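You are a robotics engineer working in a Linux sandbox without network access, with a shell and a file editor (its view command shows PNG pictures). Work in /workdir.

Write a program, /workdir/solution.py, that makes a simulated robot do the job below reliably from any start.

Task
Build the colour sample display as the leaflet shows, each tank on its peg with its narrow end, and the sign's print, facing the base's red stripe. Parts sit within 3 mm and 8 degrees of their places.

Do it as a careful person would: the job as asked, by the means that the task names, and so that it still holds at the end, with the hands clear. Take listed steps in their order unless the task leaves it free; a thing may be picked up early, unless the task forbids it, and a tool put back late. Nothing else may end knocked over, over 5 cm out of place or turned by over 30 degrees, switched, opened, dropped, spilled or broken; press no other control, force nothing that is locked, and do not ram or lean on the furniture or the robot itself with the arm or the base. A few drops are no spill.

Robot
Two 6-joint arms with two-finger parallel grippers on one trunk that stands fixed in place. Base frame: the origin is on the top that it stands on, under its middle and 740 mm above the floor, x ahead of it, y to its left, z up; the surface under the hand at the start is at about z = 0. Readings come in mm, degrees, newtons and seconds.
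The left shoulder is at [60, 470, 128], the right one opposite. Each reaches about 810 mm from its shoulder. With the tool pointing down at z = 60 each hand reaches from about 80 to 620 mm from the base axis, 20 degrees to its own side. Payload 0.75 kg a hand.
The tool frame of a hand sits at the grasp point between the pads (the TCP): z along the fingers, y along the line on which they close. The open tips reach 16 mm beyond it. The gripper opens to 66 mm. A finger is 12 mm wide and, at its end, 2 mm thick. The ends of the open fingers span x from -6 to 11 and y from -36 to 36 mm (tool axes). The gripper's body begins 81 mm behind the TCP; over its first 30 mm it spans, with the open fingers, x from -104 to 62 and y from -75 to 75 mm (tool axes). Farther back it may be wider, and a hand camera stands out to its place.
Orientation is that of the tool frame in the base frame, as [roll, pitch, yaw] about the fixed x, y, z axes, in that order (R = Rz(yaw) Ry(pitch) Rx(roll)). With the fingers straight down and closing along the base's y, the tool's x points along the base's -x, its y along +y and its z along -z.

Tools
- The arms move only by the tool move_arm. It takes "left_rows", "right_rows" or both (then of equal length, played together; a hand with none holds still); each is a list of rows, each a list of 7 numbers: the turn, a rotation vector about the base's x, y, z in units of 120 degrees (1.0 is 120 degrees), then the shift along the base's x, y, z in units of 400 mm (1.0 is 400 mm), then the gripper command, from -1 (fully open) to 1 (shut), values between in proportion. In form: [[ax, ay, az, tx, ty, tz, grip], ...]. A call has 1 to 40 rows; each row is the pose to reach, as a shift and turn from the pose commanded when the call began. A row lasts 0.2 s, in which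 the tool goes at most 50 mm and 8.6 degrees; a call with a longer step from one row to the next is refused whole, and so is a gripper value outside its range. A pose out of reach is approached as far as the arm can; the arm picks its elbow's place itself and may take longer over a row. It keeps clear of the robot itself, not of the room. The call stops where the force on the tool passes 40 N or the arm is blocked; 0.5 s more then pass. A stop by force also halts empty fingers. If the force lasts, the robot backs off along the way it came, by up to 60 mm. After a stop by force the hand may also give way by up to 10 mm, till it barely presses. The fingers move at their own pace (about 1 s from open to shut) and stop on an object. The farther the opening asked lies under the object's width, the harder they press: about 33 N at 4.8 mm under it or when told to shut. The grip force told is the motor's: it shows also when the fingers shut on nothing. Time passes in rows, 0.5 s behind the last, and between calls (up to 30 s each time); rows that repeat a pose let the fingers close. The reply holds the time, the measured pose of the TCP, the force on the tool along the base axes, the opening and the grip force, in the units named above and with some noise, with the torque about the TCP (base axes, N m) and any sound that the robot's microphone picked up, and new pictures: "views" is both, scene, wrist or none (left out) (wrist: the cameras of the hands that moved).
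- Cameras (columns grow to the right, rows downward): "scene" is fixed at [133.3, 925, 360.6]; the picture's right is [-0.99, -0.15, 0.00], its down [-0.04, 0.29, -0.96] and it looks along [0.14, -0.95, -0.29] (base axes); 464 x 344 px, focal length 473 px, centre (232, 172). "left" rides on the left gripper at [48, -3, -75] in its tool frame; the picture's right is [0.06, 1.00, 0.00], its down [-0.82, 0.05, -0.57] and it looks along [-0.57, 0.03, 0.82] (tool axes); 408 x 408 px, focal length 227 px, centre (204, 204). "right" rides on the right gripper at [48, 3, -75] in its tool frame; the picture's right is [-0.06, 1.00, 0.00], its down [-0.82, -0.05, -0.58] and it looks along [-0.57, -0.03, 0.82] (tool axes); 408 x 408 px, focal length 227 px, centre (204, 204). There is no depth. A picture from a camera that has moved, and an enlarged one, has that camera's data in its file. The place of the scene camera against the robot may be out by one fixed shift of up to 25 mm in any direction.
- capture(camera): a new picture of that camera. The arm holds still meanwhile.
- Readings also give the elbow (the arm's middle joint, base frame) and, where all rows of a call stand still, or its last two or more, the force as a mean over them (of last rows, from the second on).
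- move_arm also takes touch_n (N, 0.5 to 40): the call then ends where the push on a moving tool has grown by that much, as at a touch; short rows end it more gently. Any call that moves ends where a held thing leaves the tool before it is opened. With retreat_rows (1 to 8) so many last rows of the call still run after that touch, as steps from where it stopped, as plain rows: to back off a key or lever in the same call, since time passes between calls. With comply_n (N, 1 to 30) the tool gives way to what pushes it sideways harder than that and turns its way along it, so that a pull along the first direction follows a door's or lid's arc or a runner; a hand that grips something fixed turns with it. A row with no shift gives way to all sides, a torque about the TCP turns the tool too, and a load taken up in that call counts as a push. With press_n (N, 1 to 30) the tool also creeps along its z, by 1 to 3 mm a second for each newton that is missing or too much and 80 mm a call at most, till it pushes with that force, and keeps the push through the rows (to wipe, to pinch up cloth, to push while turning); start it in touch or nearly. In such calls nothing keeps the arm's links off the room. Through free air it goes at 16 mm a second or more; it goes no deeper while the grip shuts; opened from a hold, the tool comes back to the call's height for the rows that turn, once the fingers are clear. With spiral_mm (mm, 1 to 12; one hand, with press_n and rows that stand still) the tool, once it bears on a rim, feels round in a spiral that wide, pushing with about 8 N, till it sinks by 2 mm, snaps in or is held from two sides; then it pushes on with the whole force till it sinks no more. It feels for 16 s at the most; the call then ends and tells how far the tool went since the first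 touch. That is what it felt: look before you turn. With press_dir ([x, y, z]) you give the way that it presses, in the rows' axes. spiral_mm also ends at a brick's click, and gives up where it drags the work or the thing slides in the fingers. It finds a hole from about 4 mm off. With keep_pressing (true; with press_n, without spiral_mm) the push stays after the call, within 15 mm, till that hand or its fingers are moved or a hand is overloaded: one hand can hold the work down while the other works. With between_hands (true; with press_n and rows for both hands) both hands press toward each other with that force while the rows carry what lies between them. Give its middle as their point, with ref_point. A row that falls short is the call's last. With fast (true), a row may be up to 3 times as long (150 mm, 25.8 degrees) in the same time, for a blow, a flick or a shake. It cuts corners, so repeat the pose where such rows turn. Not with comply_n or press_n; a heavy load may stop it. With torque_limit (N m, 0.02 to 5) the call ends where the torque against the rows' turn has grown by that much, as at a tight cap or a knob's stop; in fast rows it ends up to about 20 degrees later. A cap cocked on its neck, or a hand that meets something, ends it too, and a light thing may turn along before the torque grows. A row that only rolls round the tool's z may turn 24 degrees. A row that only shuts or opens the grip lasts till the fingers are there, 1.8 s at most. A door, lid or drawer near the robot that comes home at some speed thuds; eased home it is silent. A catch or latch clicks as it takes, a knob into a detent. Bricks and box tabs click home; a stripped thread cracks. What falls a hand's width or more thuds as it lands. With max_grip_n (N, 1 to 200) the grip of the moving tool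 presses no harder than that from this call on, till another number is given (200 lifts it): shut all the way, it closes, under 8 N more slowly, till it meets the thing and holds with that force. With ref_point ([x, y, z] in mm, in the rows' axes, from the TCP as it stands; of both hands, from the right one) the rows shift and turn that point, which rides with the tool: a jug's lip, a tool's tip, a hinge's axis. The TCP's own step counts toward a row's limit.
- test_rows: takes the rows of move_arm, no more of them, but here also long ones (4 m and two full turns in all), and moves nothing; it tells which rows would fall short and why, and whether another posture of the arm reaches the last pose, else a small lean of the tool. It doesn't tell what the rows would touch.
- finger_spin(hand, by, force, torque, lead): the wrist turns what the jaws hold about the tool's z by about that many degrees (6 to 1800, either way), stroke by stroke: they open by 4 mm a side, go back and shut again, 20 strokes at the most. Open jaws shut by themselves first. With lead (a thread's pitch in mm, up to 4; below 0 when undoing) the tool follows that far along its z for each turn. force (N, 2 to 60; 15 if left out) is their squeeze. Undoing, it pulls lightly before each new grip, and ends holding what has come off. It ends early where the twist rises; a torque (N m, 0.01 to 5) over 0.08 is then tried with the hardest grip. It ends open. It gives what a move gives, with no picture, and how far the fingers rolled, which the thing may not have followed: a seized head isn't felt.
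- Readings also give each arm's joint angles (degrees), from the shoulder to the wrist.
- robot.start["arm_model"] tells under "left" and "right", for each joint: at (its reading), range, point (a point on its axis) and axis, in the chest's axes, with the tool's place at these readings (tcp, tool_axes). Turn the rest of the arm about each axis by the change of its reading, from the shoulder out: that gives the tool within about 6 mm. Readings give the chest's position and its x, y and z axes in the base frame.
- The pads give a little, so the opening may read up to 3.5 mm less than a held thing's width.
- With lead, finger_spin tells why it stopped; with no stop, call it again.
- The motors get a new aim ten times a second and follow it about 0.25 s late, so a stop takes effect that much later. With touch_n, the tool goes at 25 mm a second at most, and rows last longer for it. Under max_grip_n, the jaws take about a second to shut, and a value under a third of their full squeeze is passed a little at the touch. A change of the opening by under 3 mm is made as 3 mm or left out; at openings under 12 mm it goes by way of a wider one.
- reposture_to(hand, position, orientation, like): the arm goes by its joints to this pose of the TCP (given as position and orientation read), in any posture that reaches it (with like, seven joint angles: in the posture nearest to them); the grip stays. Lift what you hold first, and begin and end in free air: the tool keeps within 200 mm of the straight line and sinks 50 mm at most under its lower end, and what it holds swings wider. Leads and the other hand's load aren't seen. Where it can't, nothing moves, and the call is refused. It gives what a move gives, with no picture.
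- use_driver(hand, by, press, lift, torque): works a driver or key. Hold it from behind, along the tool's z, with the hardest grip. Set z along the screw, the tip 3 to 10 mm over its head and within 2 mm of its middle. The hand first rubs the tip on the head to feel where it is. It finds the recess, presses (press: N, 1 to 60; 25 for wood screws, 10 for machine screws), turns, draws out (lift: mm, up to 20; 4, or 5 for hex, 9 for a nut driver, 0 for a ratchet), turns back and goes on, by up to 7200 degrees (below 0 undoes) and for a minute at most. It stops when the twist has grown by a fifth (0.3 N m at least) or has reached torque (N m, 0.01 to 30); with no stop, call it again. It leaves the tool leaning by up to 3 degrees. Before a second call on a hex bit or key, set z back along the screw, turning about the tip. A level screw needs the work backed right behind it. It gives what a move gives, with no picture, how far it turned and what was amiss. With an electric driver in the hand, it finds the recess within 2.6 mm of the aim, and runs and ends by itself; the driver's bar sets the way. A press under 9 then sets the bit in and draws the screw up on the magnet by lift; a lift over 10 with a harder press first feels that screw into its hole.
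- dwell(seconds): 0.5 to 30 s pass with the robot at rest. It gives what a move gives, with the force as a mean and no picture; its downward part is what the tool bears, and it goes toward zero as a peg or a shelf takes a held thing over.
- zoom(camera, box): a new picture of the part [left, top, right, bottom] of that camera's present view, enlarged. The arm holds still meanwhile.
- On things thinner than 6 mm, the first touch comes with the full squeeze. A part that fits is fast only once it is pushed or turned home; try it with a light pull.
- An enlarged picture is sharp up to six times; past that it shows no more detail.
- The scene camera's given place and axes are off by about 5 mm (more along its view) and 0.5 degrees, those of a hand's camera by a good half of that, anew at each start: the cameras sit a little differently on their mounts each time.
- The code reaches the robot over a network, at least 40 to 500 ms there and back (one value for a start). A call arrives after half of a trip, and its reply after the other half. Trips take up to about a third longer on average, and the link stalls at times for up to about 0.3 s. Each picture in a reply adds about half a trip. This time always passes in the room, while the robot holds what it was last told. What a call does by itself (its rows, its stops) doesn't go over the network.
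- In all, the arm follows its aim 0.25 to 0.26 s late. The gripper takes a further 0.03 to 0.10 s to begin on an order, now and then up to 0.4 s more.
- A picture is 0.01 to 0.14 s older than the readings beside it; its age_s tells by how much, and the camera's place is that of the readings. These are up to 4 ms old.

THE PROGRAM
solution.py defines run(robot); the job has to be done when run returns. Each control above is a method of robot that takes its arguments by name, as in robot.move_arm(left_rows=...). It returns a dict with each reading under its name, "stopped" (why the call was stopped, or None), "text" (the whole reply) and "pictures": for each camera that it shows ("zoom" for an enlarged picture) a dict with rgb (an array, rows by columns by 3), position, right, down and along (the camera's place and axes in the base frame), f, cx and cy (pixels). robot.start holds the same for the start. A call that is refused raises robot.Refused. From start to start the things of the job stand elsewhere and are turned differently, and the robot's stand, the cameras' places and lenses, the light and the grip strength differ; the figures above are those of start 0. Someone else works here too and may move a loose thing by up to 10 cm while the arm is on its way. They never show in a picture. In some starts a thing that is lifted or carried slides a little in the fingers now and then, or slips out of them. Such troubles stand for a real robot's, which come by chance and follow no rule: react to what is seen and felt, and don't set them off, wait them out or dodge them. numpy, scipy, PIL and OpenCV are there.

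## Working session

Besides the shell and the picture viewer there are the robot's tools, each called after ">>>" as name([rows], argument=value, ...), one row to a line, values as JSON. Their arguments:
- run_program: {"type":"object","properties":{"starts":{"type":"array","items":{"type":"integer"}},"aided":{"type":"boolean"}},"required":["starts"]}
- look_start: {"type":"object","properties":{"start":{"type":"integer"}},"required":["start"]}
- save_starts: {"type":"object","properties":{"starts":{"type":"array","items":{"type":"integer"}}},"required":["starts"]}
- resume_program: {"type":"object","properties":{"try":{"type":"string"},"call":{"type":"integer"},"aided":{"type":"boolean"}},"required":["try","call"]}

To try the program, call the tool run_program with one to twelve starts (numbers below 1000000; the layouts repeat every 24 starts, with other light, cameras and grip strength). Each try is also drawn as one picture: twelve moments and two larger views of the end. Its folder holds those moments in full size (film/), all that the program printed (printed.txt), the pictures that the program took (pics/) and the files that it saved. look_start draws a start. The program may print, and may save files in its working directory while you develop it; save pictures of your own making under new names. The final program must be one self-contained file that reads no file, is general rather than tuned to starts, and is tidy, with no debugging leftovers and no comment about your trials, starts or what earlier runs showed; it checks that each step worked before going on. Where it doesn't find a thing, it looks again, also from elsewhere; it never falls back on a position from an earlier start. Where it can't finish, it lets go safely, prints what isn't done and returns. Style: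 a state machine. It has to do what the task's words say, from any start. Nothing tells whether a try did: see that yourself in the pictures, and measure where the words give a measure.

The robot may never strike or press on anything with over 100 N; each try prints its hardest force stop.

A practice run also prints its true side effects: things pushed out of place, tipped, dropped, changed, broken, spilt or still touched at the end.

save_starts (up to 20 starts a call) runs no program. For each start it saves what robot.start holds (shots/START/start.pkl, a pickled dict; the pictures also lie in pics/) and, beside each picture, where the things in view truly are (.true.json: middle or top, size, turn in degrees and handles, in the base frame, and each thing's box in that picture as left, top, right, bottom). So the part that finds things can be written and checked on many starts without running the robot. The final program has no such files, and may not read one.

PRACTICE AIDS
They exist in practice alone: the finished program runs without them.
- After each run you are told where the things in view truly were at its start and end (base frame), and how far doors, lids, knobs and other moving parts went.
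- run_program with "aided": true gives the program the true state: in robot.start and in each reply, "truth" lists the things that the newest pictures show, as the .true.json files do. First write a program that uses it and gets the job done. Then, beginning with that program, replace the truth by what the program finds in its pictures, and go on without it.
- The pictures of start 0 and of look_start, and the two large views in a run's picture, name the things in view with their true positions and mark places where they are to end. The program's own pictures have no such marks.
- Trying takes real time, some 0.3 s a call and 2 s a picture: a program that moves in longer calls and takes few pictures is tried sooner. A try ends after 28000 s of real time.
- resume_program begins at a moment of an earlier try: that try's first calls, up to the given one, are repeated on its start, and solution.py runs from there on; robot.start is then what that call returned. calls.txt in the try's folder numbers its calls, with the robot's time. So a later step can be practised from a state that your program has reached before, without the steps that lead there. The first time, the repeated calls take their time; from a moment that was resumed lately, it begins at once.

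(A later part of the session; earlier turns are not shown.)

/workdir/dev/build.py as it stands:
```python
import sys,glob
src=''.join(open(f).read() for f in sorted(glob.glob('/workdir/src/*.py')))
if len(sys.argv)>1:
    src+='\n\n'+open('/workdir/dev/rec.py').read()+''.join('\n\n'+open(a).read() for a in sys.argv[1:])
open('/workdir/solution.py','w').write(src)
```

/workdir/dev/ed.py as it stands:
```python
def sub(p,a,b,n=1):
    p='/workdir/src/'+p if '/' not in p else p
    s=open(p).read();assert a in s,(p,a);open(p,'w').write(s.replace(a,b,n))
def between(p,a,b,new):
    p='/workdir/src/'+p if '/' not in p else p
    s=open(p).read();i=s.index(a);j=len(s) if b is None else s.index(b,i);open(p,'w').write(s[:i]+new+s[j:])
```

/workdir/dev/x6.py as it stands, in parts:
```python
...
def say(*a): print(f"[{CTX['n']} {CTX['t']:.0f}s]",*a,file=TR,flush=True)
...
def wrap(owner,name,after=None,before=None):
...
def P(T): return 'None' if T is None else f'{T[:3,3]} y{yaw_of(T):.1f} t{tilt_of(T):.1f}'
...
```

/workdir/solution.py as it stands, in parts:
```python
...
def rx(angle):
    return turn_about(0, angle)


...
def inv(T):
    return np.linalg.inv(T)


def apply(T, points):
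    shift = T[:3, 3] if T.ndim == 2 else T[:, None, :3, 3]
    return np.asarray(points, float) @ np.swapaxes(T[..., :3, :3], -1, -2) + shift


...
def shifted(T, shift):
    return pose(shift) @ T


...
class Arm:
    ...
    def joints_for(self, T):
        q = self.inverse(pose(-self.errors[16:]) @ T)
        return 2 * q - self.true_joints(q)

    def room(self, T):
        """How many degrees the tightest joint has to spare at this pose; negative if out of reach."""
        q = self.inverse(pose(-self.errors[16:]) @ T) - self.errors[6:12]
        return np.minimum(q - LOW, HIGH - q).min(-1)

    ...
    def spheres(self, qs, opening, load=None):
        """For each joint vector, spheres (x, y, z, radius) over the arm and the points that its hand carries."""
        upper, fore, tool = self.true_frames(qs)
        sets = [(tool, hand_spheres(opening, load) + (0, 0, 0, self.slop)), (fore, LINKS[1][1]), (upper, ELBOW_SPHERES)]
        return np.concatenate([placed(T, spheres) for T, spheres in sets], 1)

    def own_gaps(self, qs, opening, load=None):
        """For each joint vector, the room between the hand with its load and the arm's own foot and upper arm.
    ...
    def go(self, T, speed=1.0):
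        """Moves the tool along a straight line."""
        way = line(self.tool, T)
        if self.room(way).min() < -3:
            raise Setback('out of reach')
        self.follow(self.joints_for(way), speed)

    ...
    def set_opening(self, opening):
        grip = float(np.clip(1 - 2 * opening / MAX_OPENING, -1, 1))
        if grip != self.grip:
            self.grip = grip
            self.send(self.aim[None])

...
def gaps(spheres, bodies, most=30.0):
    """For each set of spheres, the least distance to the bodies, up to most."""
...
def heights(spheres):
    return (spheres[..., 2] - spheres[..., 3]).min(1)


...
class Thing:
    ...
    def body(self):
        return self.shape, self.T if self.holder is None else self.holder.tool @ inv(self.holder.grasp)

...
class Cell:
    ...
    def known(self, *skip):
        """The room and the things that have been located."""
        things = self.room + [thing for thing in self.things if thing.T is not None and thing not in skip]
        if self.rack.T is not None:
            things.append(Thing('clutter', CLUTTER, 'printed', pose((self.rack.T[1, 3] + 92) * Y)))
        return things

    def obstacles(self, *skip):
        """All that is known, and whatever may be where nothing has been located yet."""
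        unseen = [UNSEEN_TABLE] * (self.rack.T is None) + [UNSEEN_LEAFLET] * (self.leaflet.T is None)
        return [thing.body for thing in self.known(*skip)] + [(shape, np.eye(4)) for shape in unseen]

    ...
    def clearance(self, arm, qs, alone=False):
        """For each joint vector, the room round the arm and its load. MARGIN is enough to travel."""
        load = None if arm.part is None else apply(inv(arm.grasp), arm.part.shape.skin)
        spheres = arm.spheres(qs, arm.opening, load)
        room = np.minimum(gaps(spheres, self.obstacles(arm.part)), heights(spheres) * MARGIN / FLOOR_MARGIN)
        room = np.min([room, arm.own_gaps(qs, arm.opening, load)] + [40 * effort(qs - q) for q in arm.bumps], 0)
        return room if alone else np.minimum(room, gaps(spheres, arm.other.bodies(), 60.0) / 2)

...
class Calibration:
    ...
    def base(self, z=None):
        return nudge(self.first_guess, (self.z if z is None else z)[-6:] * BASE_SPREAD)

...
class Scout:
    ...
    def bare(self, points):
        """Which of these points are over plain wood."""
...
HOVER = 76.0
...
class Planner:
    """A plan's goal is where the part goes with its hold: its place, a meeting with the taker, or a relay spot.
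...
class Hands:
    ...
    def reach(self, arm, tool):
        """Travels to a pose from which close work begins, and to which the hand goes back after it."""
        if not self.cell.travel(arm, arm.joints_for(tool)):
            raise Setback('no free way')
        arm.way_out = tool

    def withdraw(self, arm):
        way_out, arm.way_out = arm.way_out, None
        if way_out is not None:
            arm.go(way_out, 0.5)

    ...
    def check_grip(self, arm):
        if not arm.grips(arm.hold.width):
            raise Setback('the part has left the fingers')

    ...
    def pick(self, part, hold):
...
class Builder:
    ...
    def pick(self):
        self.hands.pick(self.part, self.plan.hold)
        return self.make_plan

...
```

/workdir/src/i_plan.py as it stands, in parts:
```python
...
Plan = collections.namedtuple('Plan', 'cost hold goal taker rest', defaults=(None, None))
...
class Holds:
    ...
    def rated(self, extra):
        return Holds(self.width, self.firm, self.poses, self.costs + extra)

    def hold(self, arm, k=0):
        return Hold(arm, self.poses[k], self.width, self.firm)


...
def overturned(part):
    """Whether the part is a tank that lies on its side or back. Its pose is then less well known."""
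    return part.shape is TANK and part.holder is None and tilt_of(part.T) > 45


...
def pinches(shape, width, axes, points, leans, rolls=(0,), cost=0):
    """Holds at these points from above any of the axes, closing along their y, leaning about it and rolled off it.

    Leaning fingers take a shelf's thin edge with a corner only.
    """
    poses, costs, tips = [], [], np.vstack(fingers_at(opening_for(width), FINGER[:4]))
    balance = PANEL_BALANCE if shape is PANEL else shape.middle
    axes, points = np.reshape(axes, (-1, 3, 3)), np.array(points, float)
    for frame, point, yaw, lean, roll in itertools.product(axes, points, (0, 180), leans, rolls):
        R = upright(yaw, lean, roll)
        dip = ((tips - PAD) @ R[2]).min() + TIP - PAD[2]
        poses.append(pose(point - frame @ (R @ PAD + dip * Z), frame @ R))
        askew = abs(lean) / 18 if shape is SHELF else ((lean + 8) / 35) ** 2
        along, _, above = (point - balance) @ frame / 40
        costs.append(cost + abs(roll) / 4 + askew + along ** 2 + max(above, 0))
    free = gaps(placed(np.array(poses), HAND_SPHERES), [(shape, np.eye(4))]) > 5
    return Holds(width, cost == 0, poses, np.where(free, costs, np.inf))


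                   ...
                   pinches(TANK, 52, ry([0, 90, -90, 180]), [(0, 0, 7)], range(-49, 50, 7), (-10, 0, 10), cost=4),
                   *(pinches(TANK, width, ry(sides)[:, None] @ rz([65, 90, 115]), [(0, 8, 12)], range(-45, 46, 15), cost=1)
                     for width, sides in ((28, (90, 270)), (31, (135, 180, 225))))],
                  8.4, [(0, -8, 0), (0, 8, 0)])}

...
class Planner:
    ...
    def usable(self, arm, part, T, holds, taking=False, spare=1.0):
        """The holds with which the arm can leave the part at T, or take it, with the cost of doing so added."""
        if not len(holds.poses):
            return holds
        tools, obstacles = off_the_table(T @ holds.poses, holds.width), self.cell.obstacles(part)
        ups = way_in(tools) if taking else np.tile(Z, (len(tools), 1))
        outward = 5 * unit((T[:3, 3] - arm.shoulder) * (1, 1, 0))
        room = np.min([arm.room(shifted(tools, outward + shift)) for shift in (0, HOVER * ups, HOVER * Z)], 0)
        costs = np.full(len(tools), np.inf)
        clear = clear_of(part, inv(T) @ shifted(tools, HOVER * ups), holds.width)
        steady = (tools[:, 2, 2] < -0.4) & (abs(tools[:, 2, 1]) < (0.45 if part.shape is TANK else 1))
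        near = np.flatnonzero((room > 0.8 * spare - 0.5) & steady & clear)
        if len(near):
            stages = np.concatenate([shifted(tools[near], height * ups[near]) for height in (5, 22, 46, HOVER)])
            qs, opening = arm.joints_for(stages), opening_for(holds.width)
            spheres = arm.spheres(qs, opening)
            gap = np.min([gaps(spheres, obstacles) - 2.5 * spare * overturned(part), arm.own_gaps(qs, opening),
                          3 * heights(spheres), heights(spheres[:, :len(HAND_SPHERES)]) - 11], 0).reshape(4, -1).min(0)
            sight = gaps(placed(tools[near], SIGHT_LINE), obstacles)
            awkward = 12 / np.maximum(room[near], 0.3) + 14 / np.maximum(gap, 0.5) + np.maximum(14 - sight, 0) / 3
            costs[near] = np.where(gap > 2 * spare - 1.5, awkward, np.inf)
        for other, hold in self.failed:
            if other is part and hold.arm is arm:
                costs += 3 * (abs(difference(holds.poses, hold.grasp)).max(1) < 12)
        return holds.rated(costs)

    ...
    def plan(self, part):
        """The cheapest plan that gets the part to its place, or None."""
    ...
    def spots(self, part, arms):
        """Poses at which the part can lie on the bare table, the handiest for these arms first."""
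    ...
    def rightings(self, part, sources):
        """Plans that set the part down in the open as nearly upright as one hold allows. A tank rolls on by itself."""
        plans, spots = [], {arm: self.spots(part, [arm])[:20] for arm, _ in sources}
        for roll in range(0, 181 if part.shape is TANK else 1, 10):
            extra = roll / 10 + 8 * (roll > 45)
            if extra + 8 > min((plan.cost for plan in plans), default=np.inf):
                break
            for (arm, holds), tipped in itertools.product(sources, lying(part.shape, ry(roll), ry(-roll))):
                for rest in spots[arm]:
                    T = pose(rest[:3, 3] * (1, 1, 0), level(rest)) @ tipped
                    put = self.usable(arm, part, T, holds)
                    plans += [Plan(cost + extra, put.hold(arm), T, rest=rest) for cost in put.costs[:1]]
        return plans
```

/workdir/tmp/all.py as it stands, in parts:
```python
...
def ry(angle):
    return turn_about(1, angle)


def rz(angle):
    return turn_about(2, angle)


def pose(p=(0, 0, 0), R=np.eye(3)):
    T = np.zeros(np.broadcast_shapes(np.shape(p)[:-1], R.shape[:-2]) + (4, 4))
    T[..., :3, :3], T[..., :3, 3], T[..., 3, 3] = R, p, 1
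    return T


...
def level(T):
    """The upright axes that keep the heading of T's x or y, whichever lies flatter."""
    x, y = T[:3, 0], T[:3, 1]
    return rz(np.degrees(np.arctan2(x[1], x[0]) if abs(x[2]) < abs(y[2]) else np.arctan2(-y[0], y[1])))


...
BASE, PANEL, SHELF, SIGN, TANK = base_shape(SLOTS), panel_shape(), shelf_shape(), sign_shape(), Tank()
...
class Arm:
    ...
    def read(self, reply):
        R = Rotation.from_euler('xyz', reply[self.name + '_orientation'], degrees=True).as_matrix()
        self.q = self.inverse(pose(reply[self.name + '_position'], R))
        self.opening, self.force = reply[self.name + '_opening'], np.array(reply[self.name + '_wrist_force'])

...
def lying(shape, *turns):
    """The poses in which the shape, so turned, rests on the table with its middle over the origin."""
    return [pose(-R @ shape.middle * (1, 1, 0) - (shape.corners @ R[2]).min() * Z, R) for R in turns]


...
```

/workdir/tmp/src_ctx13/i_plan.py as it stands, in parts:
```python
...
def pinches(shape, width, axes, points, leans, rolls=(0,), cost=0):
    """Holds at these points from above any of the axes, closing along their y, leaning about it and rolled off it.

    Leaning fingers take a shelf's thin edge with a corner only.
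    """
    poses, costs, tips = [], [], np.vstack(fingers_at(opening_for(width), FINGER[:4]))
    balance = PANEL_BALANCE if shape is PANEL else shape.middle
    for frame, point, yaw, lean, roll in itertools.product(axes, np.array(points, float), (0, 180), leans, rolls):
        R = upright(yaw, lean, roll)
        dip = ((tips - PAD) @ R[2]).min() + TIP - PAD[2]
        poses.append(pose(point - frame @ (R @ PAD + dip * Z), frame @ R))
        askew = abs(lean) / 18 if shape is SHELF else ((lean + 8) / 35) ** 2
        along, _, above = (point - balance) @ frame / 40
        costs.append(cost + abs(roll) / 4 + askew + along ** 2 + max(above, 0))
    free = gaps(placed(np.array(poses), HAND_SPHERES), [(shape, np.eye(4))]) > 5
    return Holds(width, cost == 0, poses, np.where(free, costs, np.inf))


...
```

```bash
cd /workdir; cat > dev/e1.py <<'EOF'
from ed import *
between('i_plan.py',"                   *(pinches(TANK, width,","                  8.4, [(0, -8","""                   *(pinches(TANK, width, ry(sides) @ rz(90 + skew), [(0, 8, 12)], range(-45, 46, 15), cost=cost)
                     for width, sides in ((28, (90, 270)), (31, (135, 180, 225)))
                     for skew, cost in ((-25, 3), (0, 1), (25, 3)))],
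""")
sub('i_plan.py',"itertools.product(axes, points, (0, 180), leans, rolls)","itertools.product(axes, np.array(points, float), (0, 180), leans, rolls)")
sub('i_plan.py',"""    axes, points = np.reshape(axes, (-1, 3, 3)), np.array(points, float)
""","")
sub('i_plan.py',"""        if not len(holds.poses):
            return holds
        tools, obstacles""","""        _, slant, rise, _ = (T @ holds.poses)[:, 2].T
        holds = holds.rated(np.where((rise < -0.4) & (abs(slant) < (0.45 if part.shape is TANK else 1)), 0, np.inf))
        if not len(holds.poses):
            return holds
        tools, obstacles""")
sub('i_plan.py',"""        steady = (tools[:, 2, 2] < -0.4) & (abs(tools[:, 2, 1]) < (0.45 if part.shape is TANK else 1))
        near = np.flatnonzero((room > 0.8 * spare - 0.5) & steady & clear)
""","""        near = np.flatnonzero((room > 0.8 * spare - 0.5) & clear)
""")
between('i_plan.py',"        for roll in range(0, 181",None,'''        for roll, (arm, holds) in itertools.product(range(0, 181 if part.shape is TANK else 1, 10), sources):
            extra = roll / 10 + 8 * (roll > 45)
            if holds.costs[0] + extra + 2 < min((plan.cost for plan in plans), default=np.inf):
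                for tipped, rest in itertools.product(lying(part.shape, ry(roll), ry(-roll)), spots[arm]):
                    T = pose(rest[:3, 3] * (1, 1, 0), level(rest)) @ tipped
                    put = self.usable(arm, part, T, holds)
                    plans += [Plan(cost + extra, put.hold(arm), T, rest=rest) for cost in put.costs[:1]]
        return plans
''')
EOF
python3 -c "import sys;sys.path.insert(0,'dev');exec(open('dev/e1.py').read())"; cd dev;  timeout 300 python3 w6.py 1 27_172 27_173 27_174 27_175 27_176 27_177 | cut -c4-; cat ../tmp/b1.txt
```

```text
172 red tank 165 [ 484.8 -343.2] orange tank cost 25.4 w52 to 90 rest True hand tilt 28 gap [ 7.6 11.2 23.6 30. ] 9s
172 green tank 165 [ 358.8 -180.6] base cost 28.1 w52 to 100 rest True hand tilt 46 gap [ 9.1 12.3 24.1 22.7] 2s
172 white tank -102 [409.7 -90.4] base cost 19.7 w52 to 40 rest True hand tilt 12 gap [ 4.3  4.9  5.4 24.2] 1s
172 white tank -102 [422.6 -78.1] base cost 24.2 w28 to 70 rest True hand tilt 45 gap [ 6.7  7.2 12.1 14.2] 1s
173 blue tank 102 [ 462.  -173.3] red tank cost 11.3 w52 to 40 rest True hand tilt 14 gap [ 8.2 10.9 20.4 30. ] 3s
173 yellow tank -132 [ 624.7 -603.8] walls cost 26.4 w31 to 110 rest True hand tilt 25 gap [10.6 10.8 11.4 12.3] 1s
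173 orange tank -165 [314.1 -96. ] base cost 27.2 w31 to 110 rest True hand tilt 24 gap [ 7.5  9.3 21.7 30. ] 2s
173 purple tank -165 [410.9 -96.8] base cost 26.0 w52 to 70 rest True hand tilt 44 gap [10.1 14.9 24.3 25. ] 2s
174 yellow tank 165 [ 619.  -198.5] leaflet cost 27.8 w52 to 100 rest True hand tilt 42 gap [18.2 18.3 18.3 18.4] 1s
174 green tank 0 [183.3 -55.7] base cost 18.7 w29.5 to 0 rest True hand tilt 20 gap [4.4 4.4 5.9 5.9] 3s
174 blue tank -165 [253.8 -63.3] base cost 27.9 w52 to 110 rest True hand tilt 10 gap [ 4.9  6.8 10.8 13.2] 3s
174 blue tank -165 [ 193.4 -225.8] green tank cost 23.8 w52 to 80 rest True hand tilt 48 gap [13.5 16.4 24.4 30. ] 7s
175 purple tank 132 [148.1  50.5] base cost 25.8 w52 to 80 rest True hand tilt 8 gap [ 6.3  8.2 19.7 28.8] 5s
175 green tank 0 [ 138.5 -379.9] fixtures cost 25.6 w52 to 0 rest True hand tilt 42 gap [10.5 10.4 10.1 22.6] 1s
175 blue tank 132 [370.6  82.5] base cost 28.7 w52 to 60 rest True hand tilt 21 gap [ 2.3  6.  19.1 29.9] 1s
175 orange tank 132 [379.4  14.3] base cost 26.3 w31 to 110 rest True hand tilt 7 gap [ 8.7  9.7 14.7 25. ] 1s
176 yellow tank -165 [450.   35.5] base cost 25.9 w31 to 110 rest True hand tilt 31 gap [ 9.9 10.6 13.1 16.7] 3s
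176 blue tank -102 [ 178.9 -323.8] red tank cost 13.6 w52 to 30 rest True hand tilt 26 gap [ 9.1 10.  19.6 30. ] 2s
176 green tank 102 [224.5 -94.3] base cost 9.8 w52 to 10 rest True hand tilt 53 gap [ 8.3 10.7 18.8 30. ] 4s
176 black tank 165 [254.2 -97.4] base cost 26.0 w31 to 110 rest True hand tilt 24 gap [13.9 15.1 23.  30. ] 1s
177 black tank -102 [229.1 -91.7] base cost 13.9 w52 to 10 rest True hand tilt 44 gap [ 4.4  8.  24.3 30. ] 3s
177 purple tank -165 [ 315.6 -101.1] base cost 25.1 w52 to 70 rest True hand tilt 41 gap [ 7.6  9.2 16.6 17.8] 2s
177 blue tank -102 [ 398.7 -138.2] base cost 21.4 w28 to 70 rest True hand tilt 35 gap [16.5 16.8 17.9 25.4] 3s
177 orange tank 132 [ 504.2 -293.9] yellow tank cost 15.1 w52 to 40 rest True hand tilt 39 gap [20.1 21.5 28.  30. ] 1s
226 rms 0.8166346037599317 max 4.3374878390104055 >1.5: 12 t 3.3631655060442456
31_189 615 True 3 [27.2  0.7 -2.5  0.8  0.9  6.2]
31_189 651 True 3 [27.5 -1.4 -4.5  0.9  0.9  7.3]
29_151 281 True 3 [81.  -0.9  1.4  1.6  1.   2.5]
29_151 519 True 3 [ 7.7 -0.5  1.3  0.5  1.   1.7]
29_159 536 True 3 [28.5  1.4 -2.9  0.7  0.9  6.8]
29_161 269 True 3 [4.  0.6 2.1 0.4 0.9 3. ]
29_161 278 False 6 [1.4 0.6 1.9 0.3 0.9 6.9]
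29_161 295 True 4 [71.5  4.7  1.3  0.6  0.8  5.4]
29_161 350 True 4 [76.  -2.7 -1.   0.7  0.8  4.1]
29_161 419 True 3 [29.2 -0.9  0.8  0.7  0.9  4.7]
29_161 469 True 4 [75.9 -1.1  0.6  0.8  0.9  2.8]
29_161 520 True 3 [75.8 -1.8 -0.1  0.6  0.9  2.8]
29_169 428 True 3 [47.2 -0.5  1.1  0.5  0.9  2.9]
29_169 447 True 3 [ 2.5 -1.6  0.1  0.4  0.9  2.9]
29_169 496 True 4 [ 2.4 -1.6 -2.9  0.4  0.8  3.7]
```

```bash
cd /workdir; cat > dev/x13.py <<'EOF'
def tumbles(robot,b):
    c=b.cell;rng=np.random.default_rng(int(robot.start['left_position'][0]*10+robot.start['right_position'][0]*1000))
    todo=[c.tanks[k] for k in rng.permutation(8)[:3]];pick=Hands.pick;skin=np.pad(TANK.skin,((0,0),(0,1)));ban={}
    def picked(s,part,hold):
        pick(s,part,hold);a=hold.arm
        if part in ban and hold.width in(28,31): del ban[part]
        if part in todo:
            todo.remove(part);kind=rng.choice(['base','base','base','tank','fixtures']);obst=c.obstacles(part)
            near=[t.body for t in c.known(part) if kind in t.name and not t.seated] or [c.base.body]
            n=6000;p=rng.uniform((40,-560,0),(600,200,0),(n,3));h=rng.uniform(38,60,(n,1))
            g=gaps(np.c_[p+10*Z,np.zeros(n)][:,None],near,99);p=(p+h*Z)[(g>22)&(g<42)&b.scout.bare(p)];n=len(p)
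            R=rz(rng.uniform(-180,180,n))@ry(rng.choice([-1,1],n)*rng.uniform(55,80,n))@rx(rng.uniform(-30,30,n))
            tools=pose(p-R@TANK.middle,R)@a.grasp;tools=tools[a.room(tools)>4]
            for tool in tools[:150]:
                qs=a.joints_for(np.array([tool,shifted(tool,HOVER*Z)]));sp=a.spheres(qs,50,apply(inv(a.grasp),TANK.skin))
                if gaps(sp,obst).min()>8 and heights(sp).min()>10 and a.own_gaps(qs,50).min()>5 and c.clearance(a,qs[1:])[0]>10:
                    s.reach(a,shifted(tool,HOVER*Z));a.go(tool,0.5);break
            if rng.random()<.5: ban[part]=1
            say('FORCED DROP',part.name,kind,P(part.body[1]),'ban' if part in ban else '');a.set_opening(50);robot.dwell(seconds=1)
            s.withdraw(a);a.set_opening(0);part.source=shifted(part.source,0*Z);s.check_grip(a)
    Hands.pick=picked;usable=Planner.usable
    def limited(s,arm,part,T,holds,taking=False,spare=1.0):
        if part in ban and overturned(part) and holds.width==52: holds=holds.rated(30)
        return usable(s,arm,part,T,holds,taking,spare)
    Planner.usable=limited
    def truth(s,*a):
        p=b.part
        if p is not None and p.shape is TANK and b.scout.wary: say('   truth',[(t['centre'],t['yaw'],t['tilt']) for t in CTX['last'].get('truth') or [] if p.colour+' sample' in t['name']],'believed',None if p.T is None else apply(p.T,TANK.middle))
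    wrap(Scout,'recognise',lambda *a:truth(*a))
HOOKS={'cell':tumbles}
EOF
python3 dev/build.py dev/x6.py dev/x13.py; cat dev/f1.py | head -30; python3 -c "
import ast;ast.parse(open('solution.py').read())"
```

```text
"""dry run of the whole state machine against the kinematic stand-in, with edge finding stubbed"""
from q1 import *
import fake,lib
class F(Fake):
    def move_arm(s,**k):
        r=super().move_arm(**k)
        for n in('left','right'):
            if s.r[n+'_opening']<.1: s.r[n+'_opening']=r[n+'_opening']=s.width-1
        return r
    def zoom(s,camera,box): return {'pictures':{'zoom':s.capture(camera)['pictures'][camera]}}
lib.locate=lambda V,sh,T,*a,**k:Fit(T,np.eye(6),np.ones(100))
lib.View.edges_across=lambda s,uv,n,r:(np.zeros(len(uv)),np.ones(len(uv)))
lib.shows_colour=lambda *a:True
lib.print_side_right=lambda v,T:T
import q1;q1.Fake=F
for s in map(int,sys.argv[1:]):
    lib.Gauging.home=lambda s,a=0:True;c,sc,pl=setup(s);b=Builder(c.robot);b.cell,b.scout,b.planner,b.hands=c,sc,pl,Hands(c,sc,pl);t=time.time();ev=[]
    co=b.hands.close_on
    def close(part,T,hold,*a): c.robot.width=hold.width;co(part,T,hold,*a)
    b.hands.close_on=close;rec=b.recover
    def recover(e): ev.append(f'{b.part.name}: {e}');return rec(e)
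    b.recover=recover;b.survey=b.choose_part;b.run()
    print(s,sum(p.seated for p in c.parts),'calls',c.robot.calls,'rows',c.robot.rows,f'{time.time()-t:.0f}s',ev[:6],flush=True)
```

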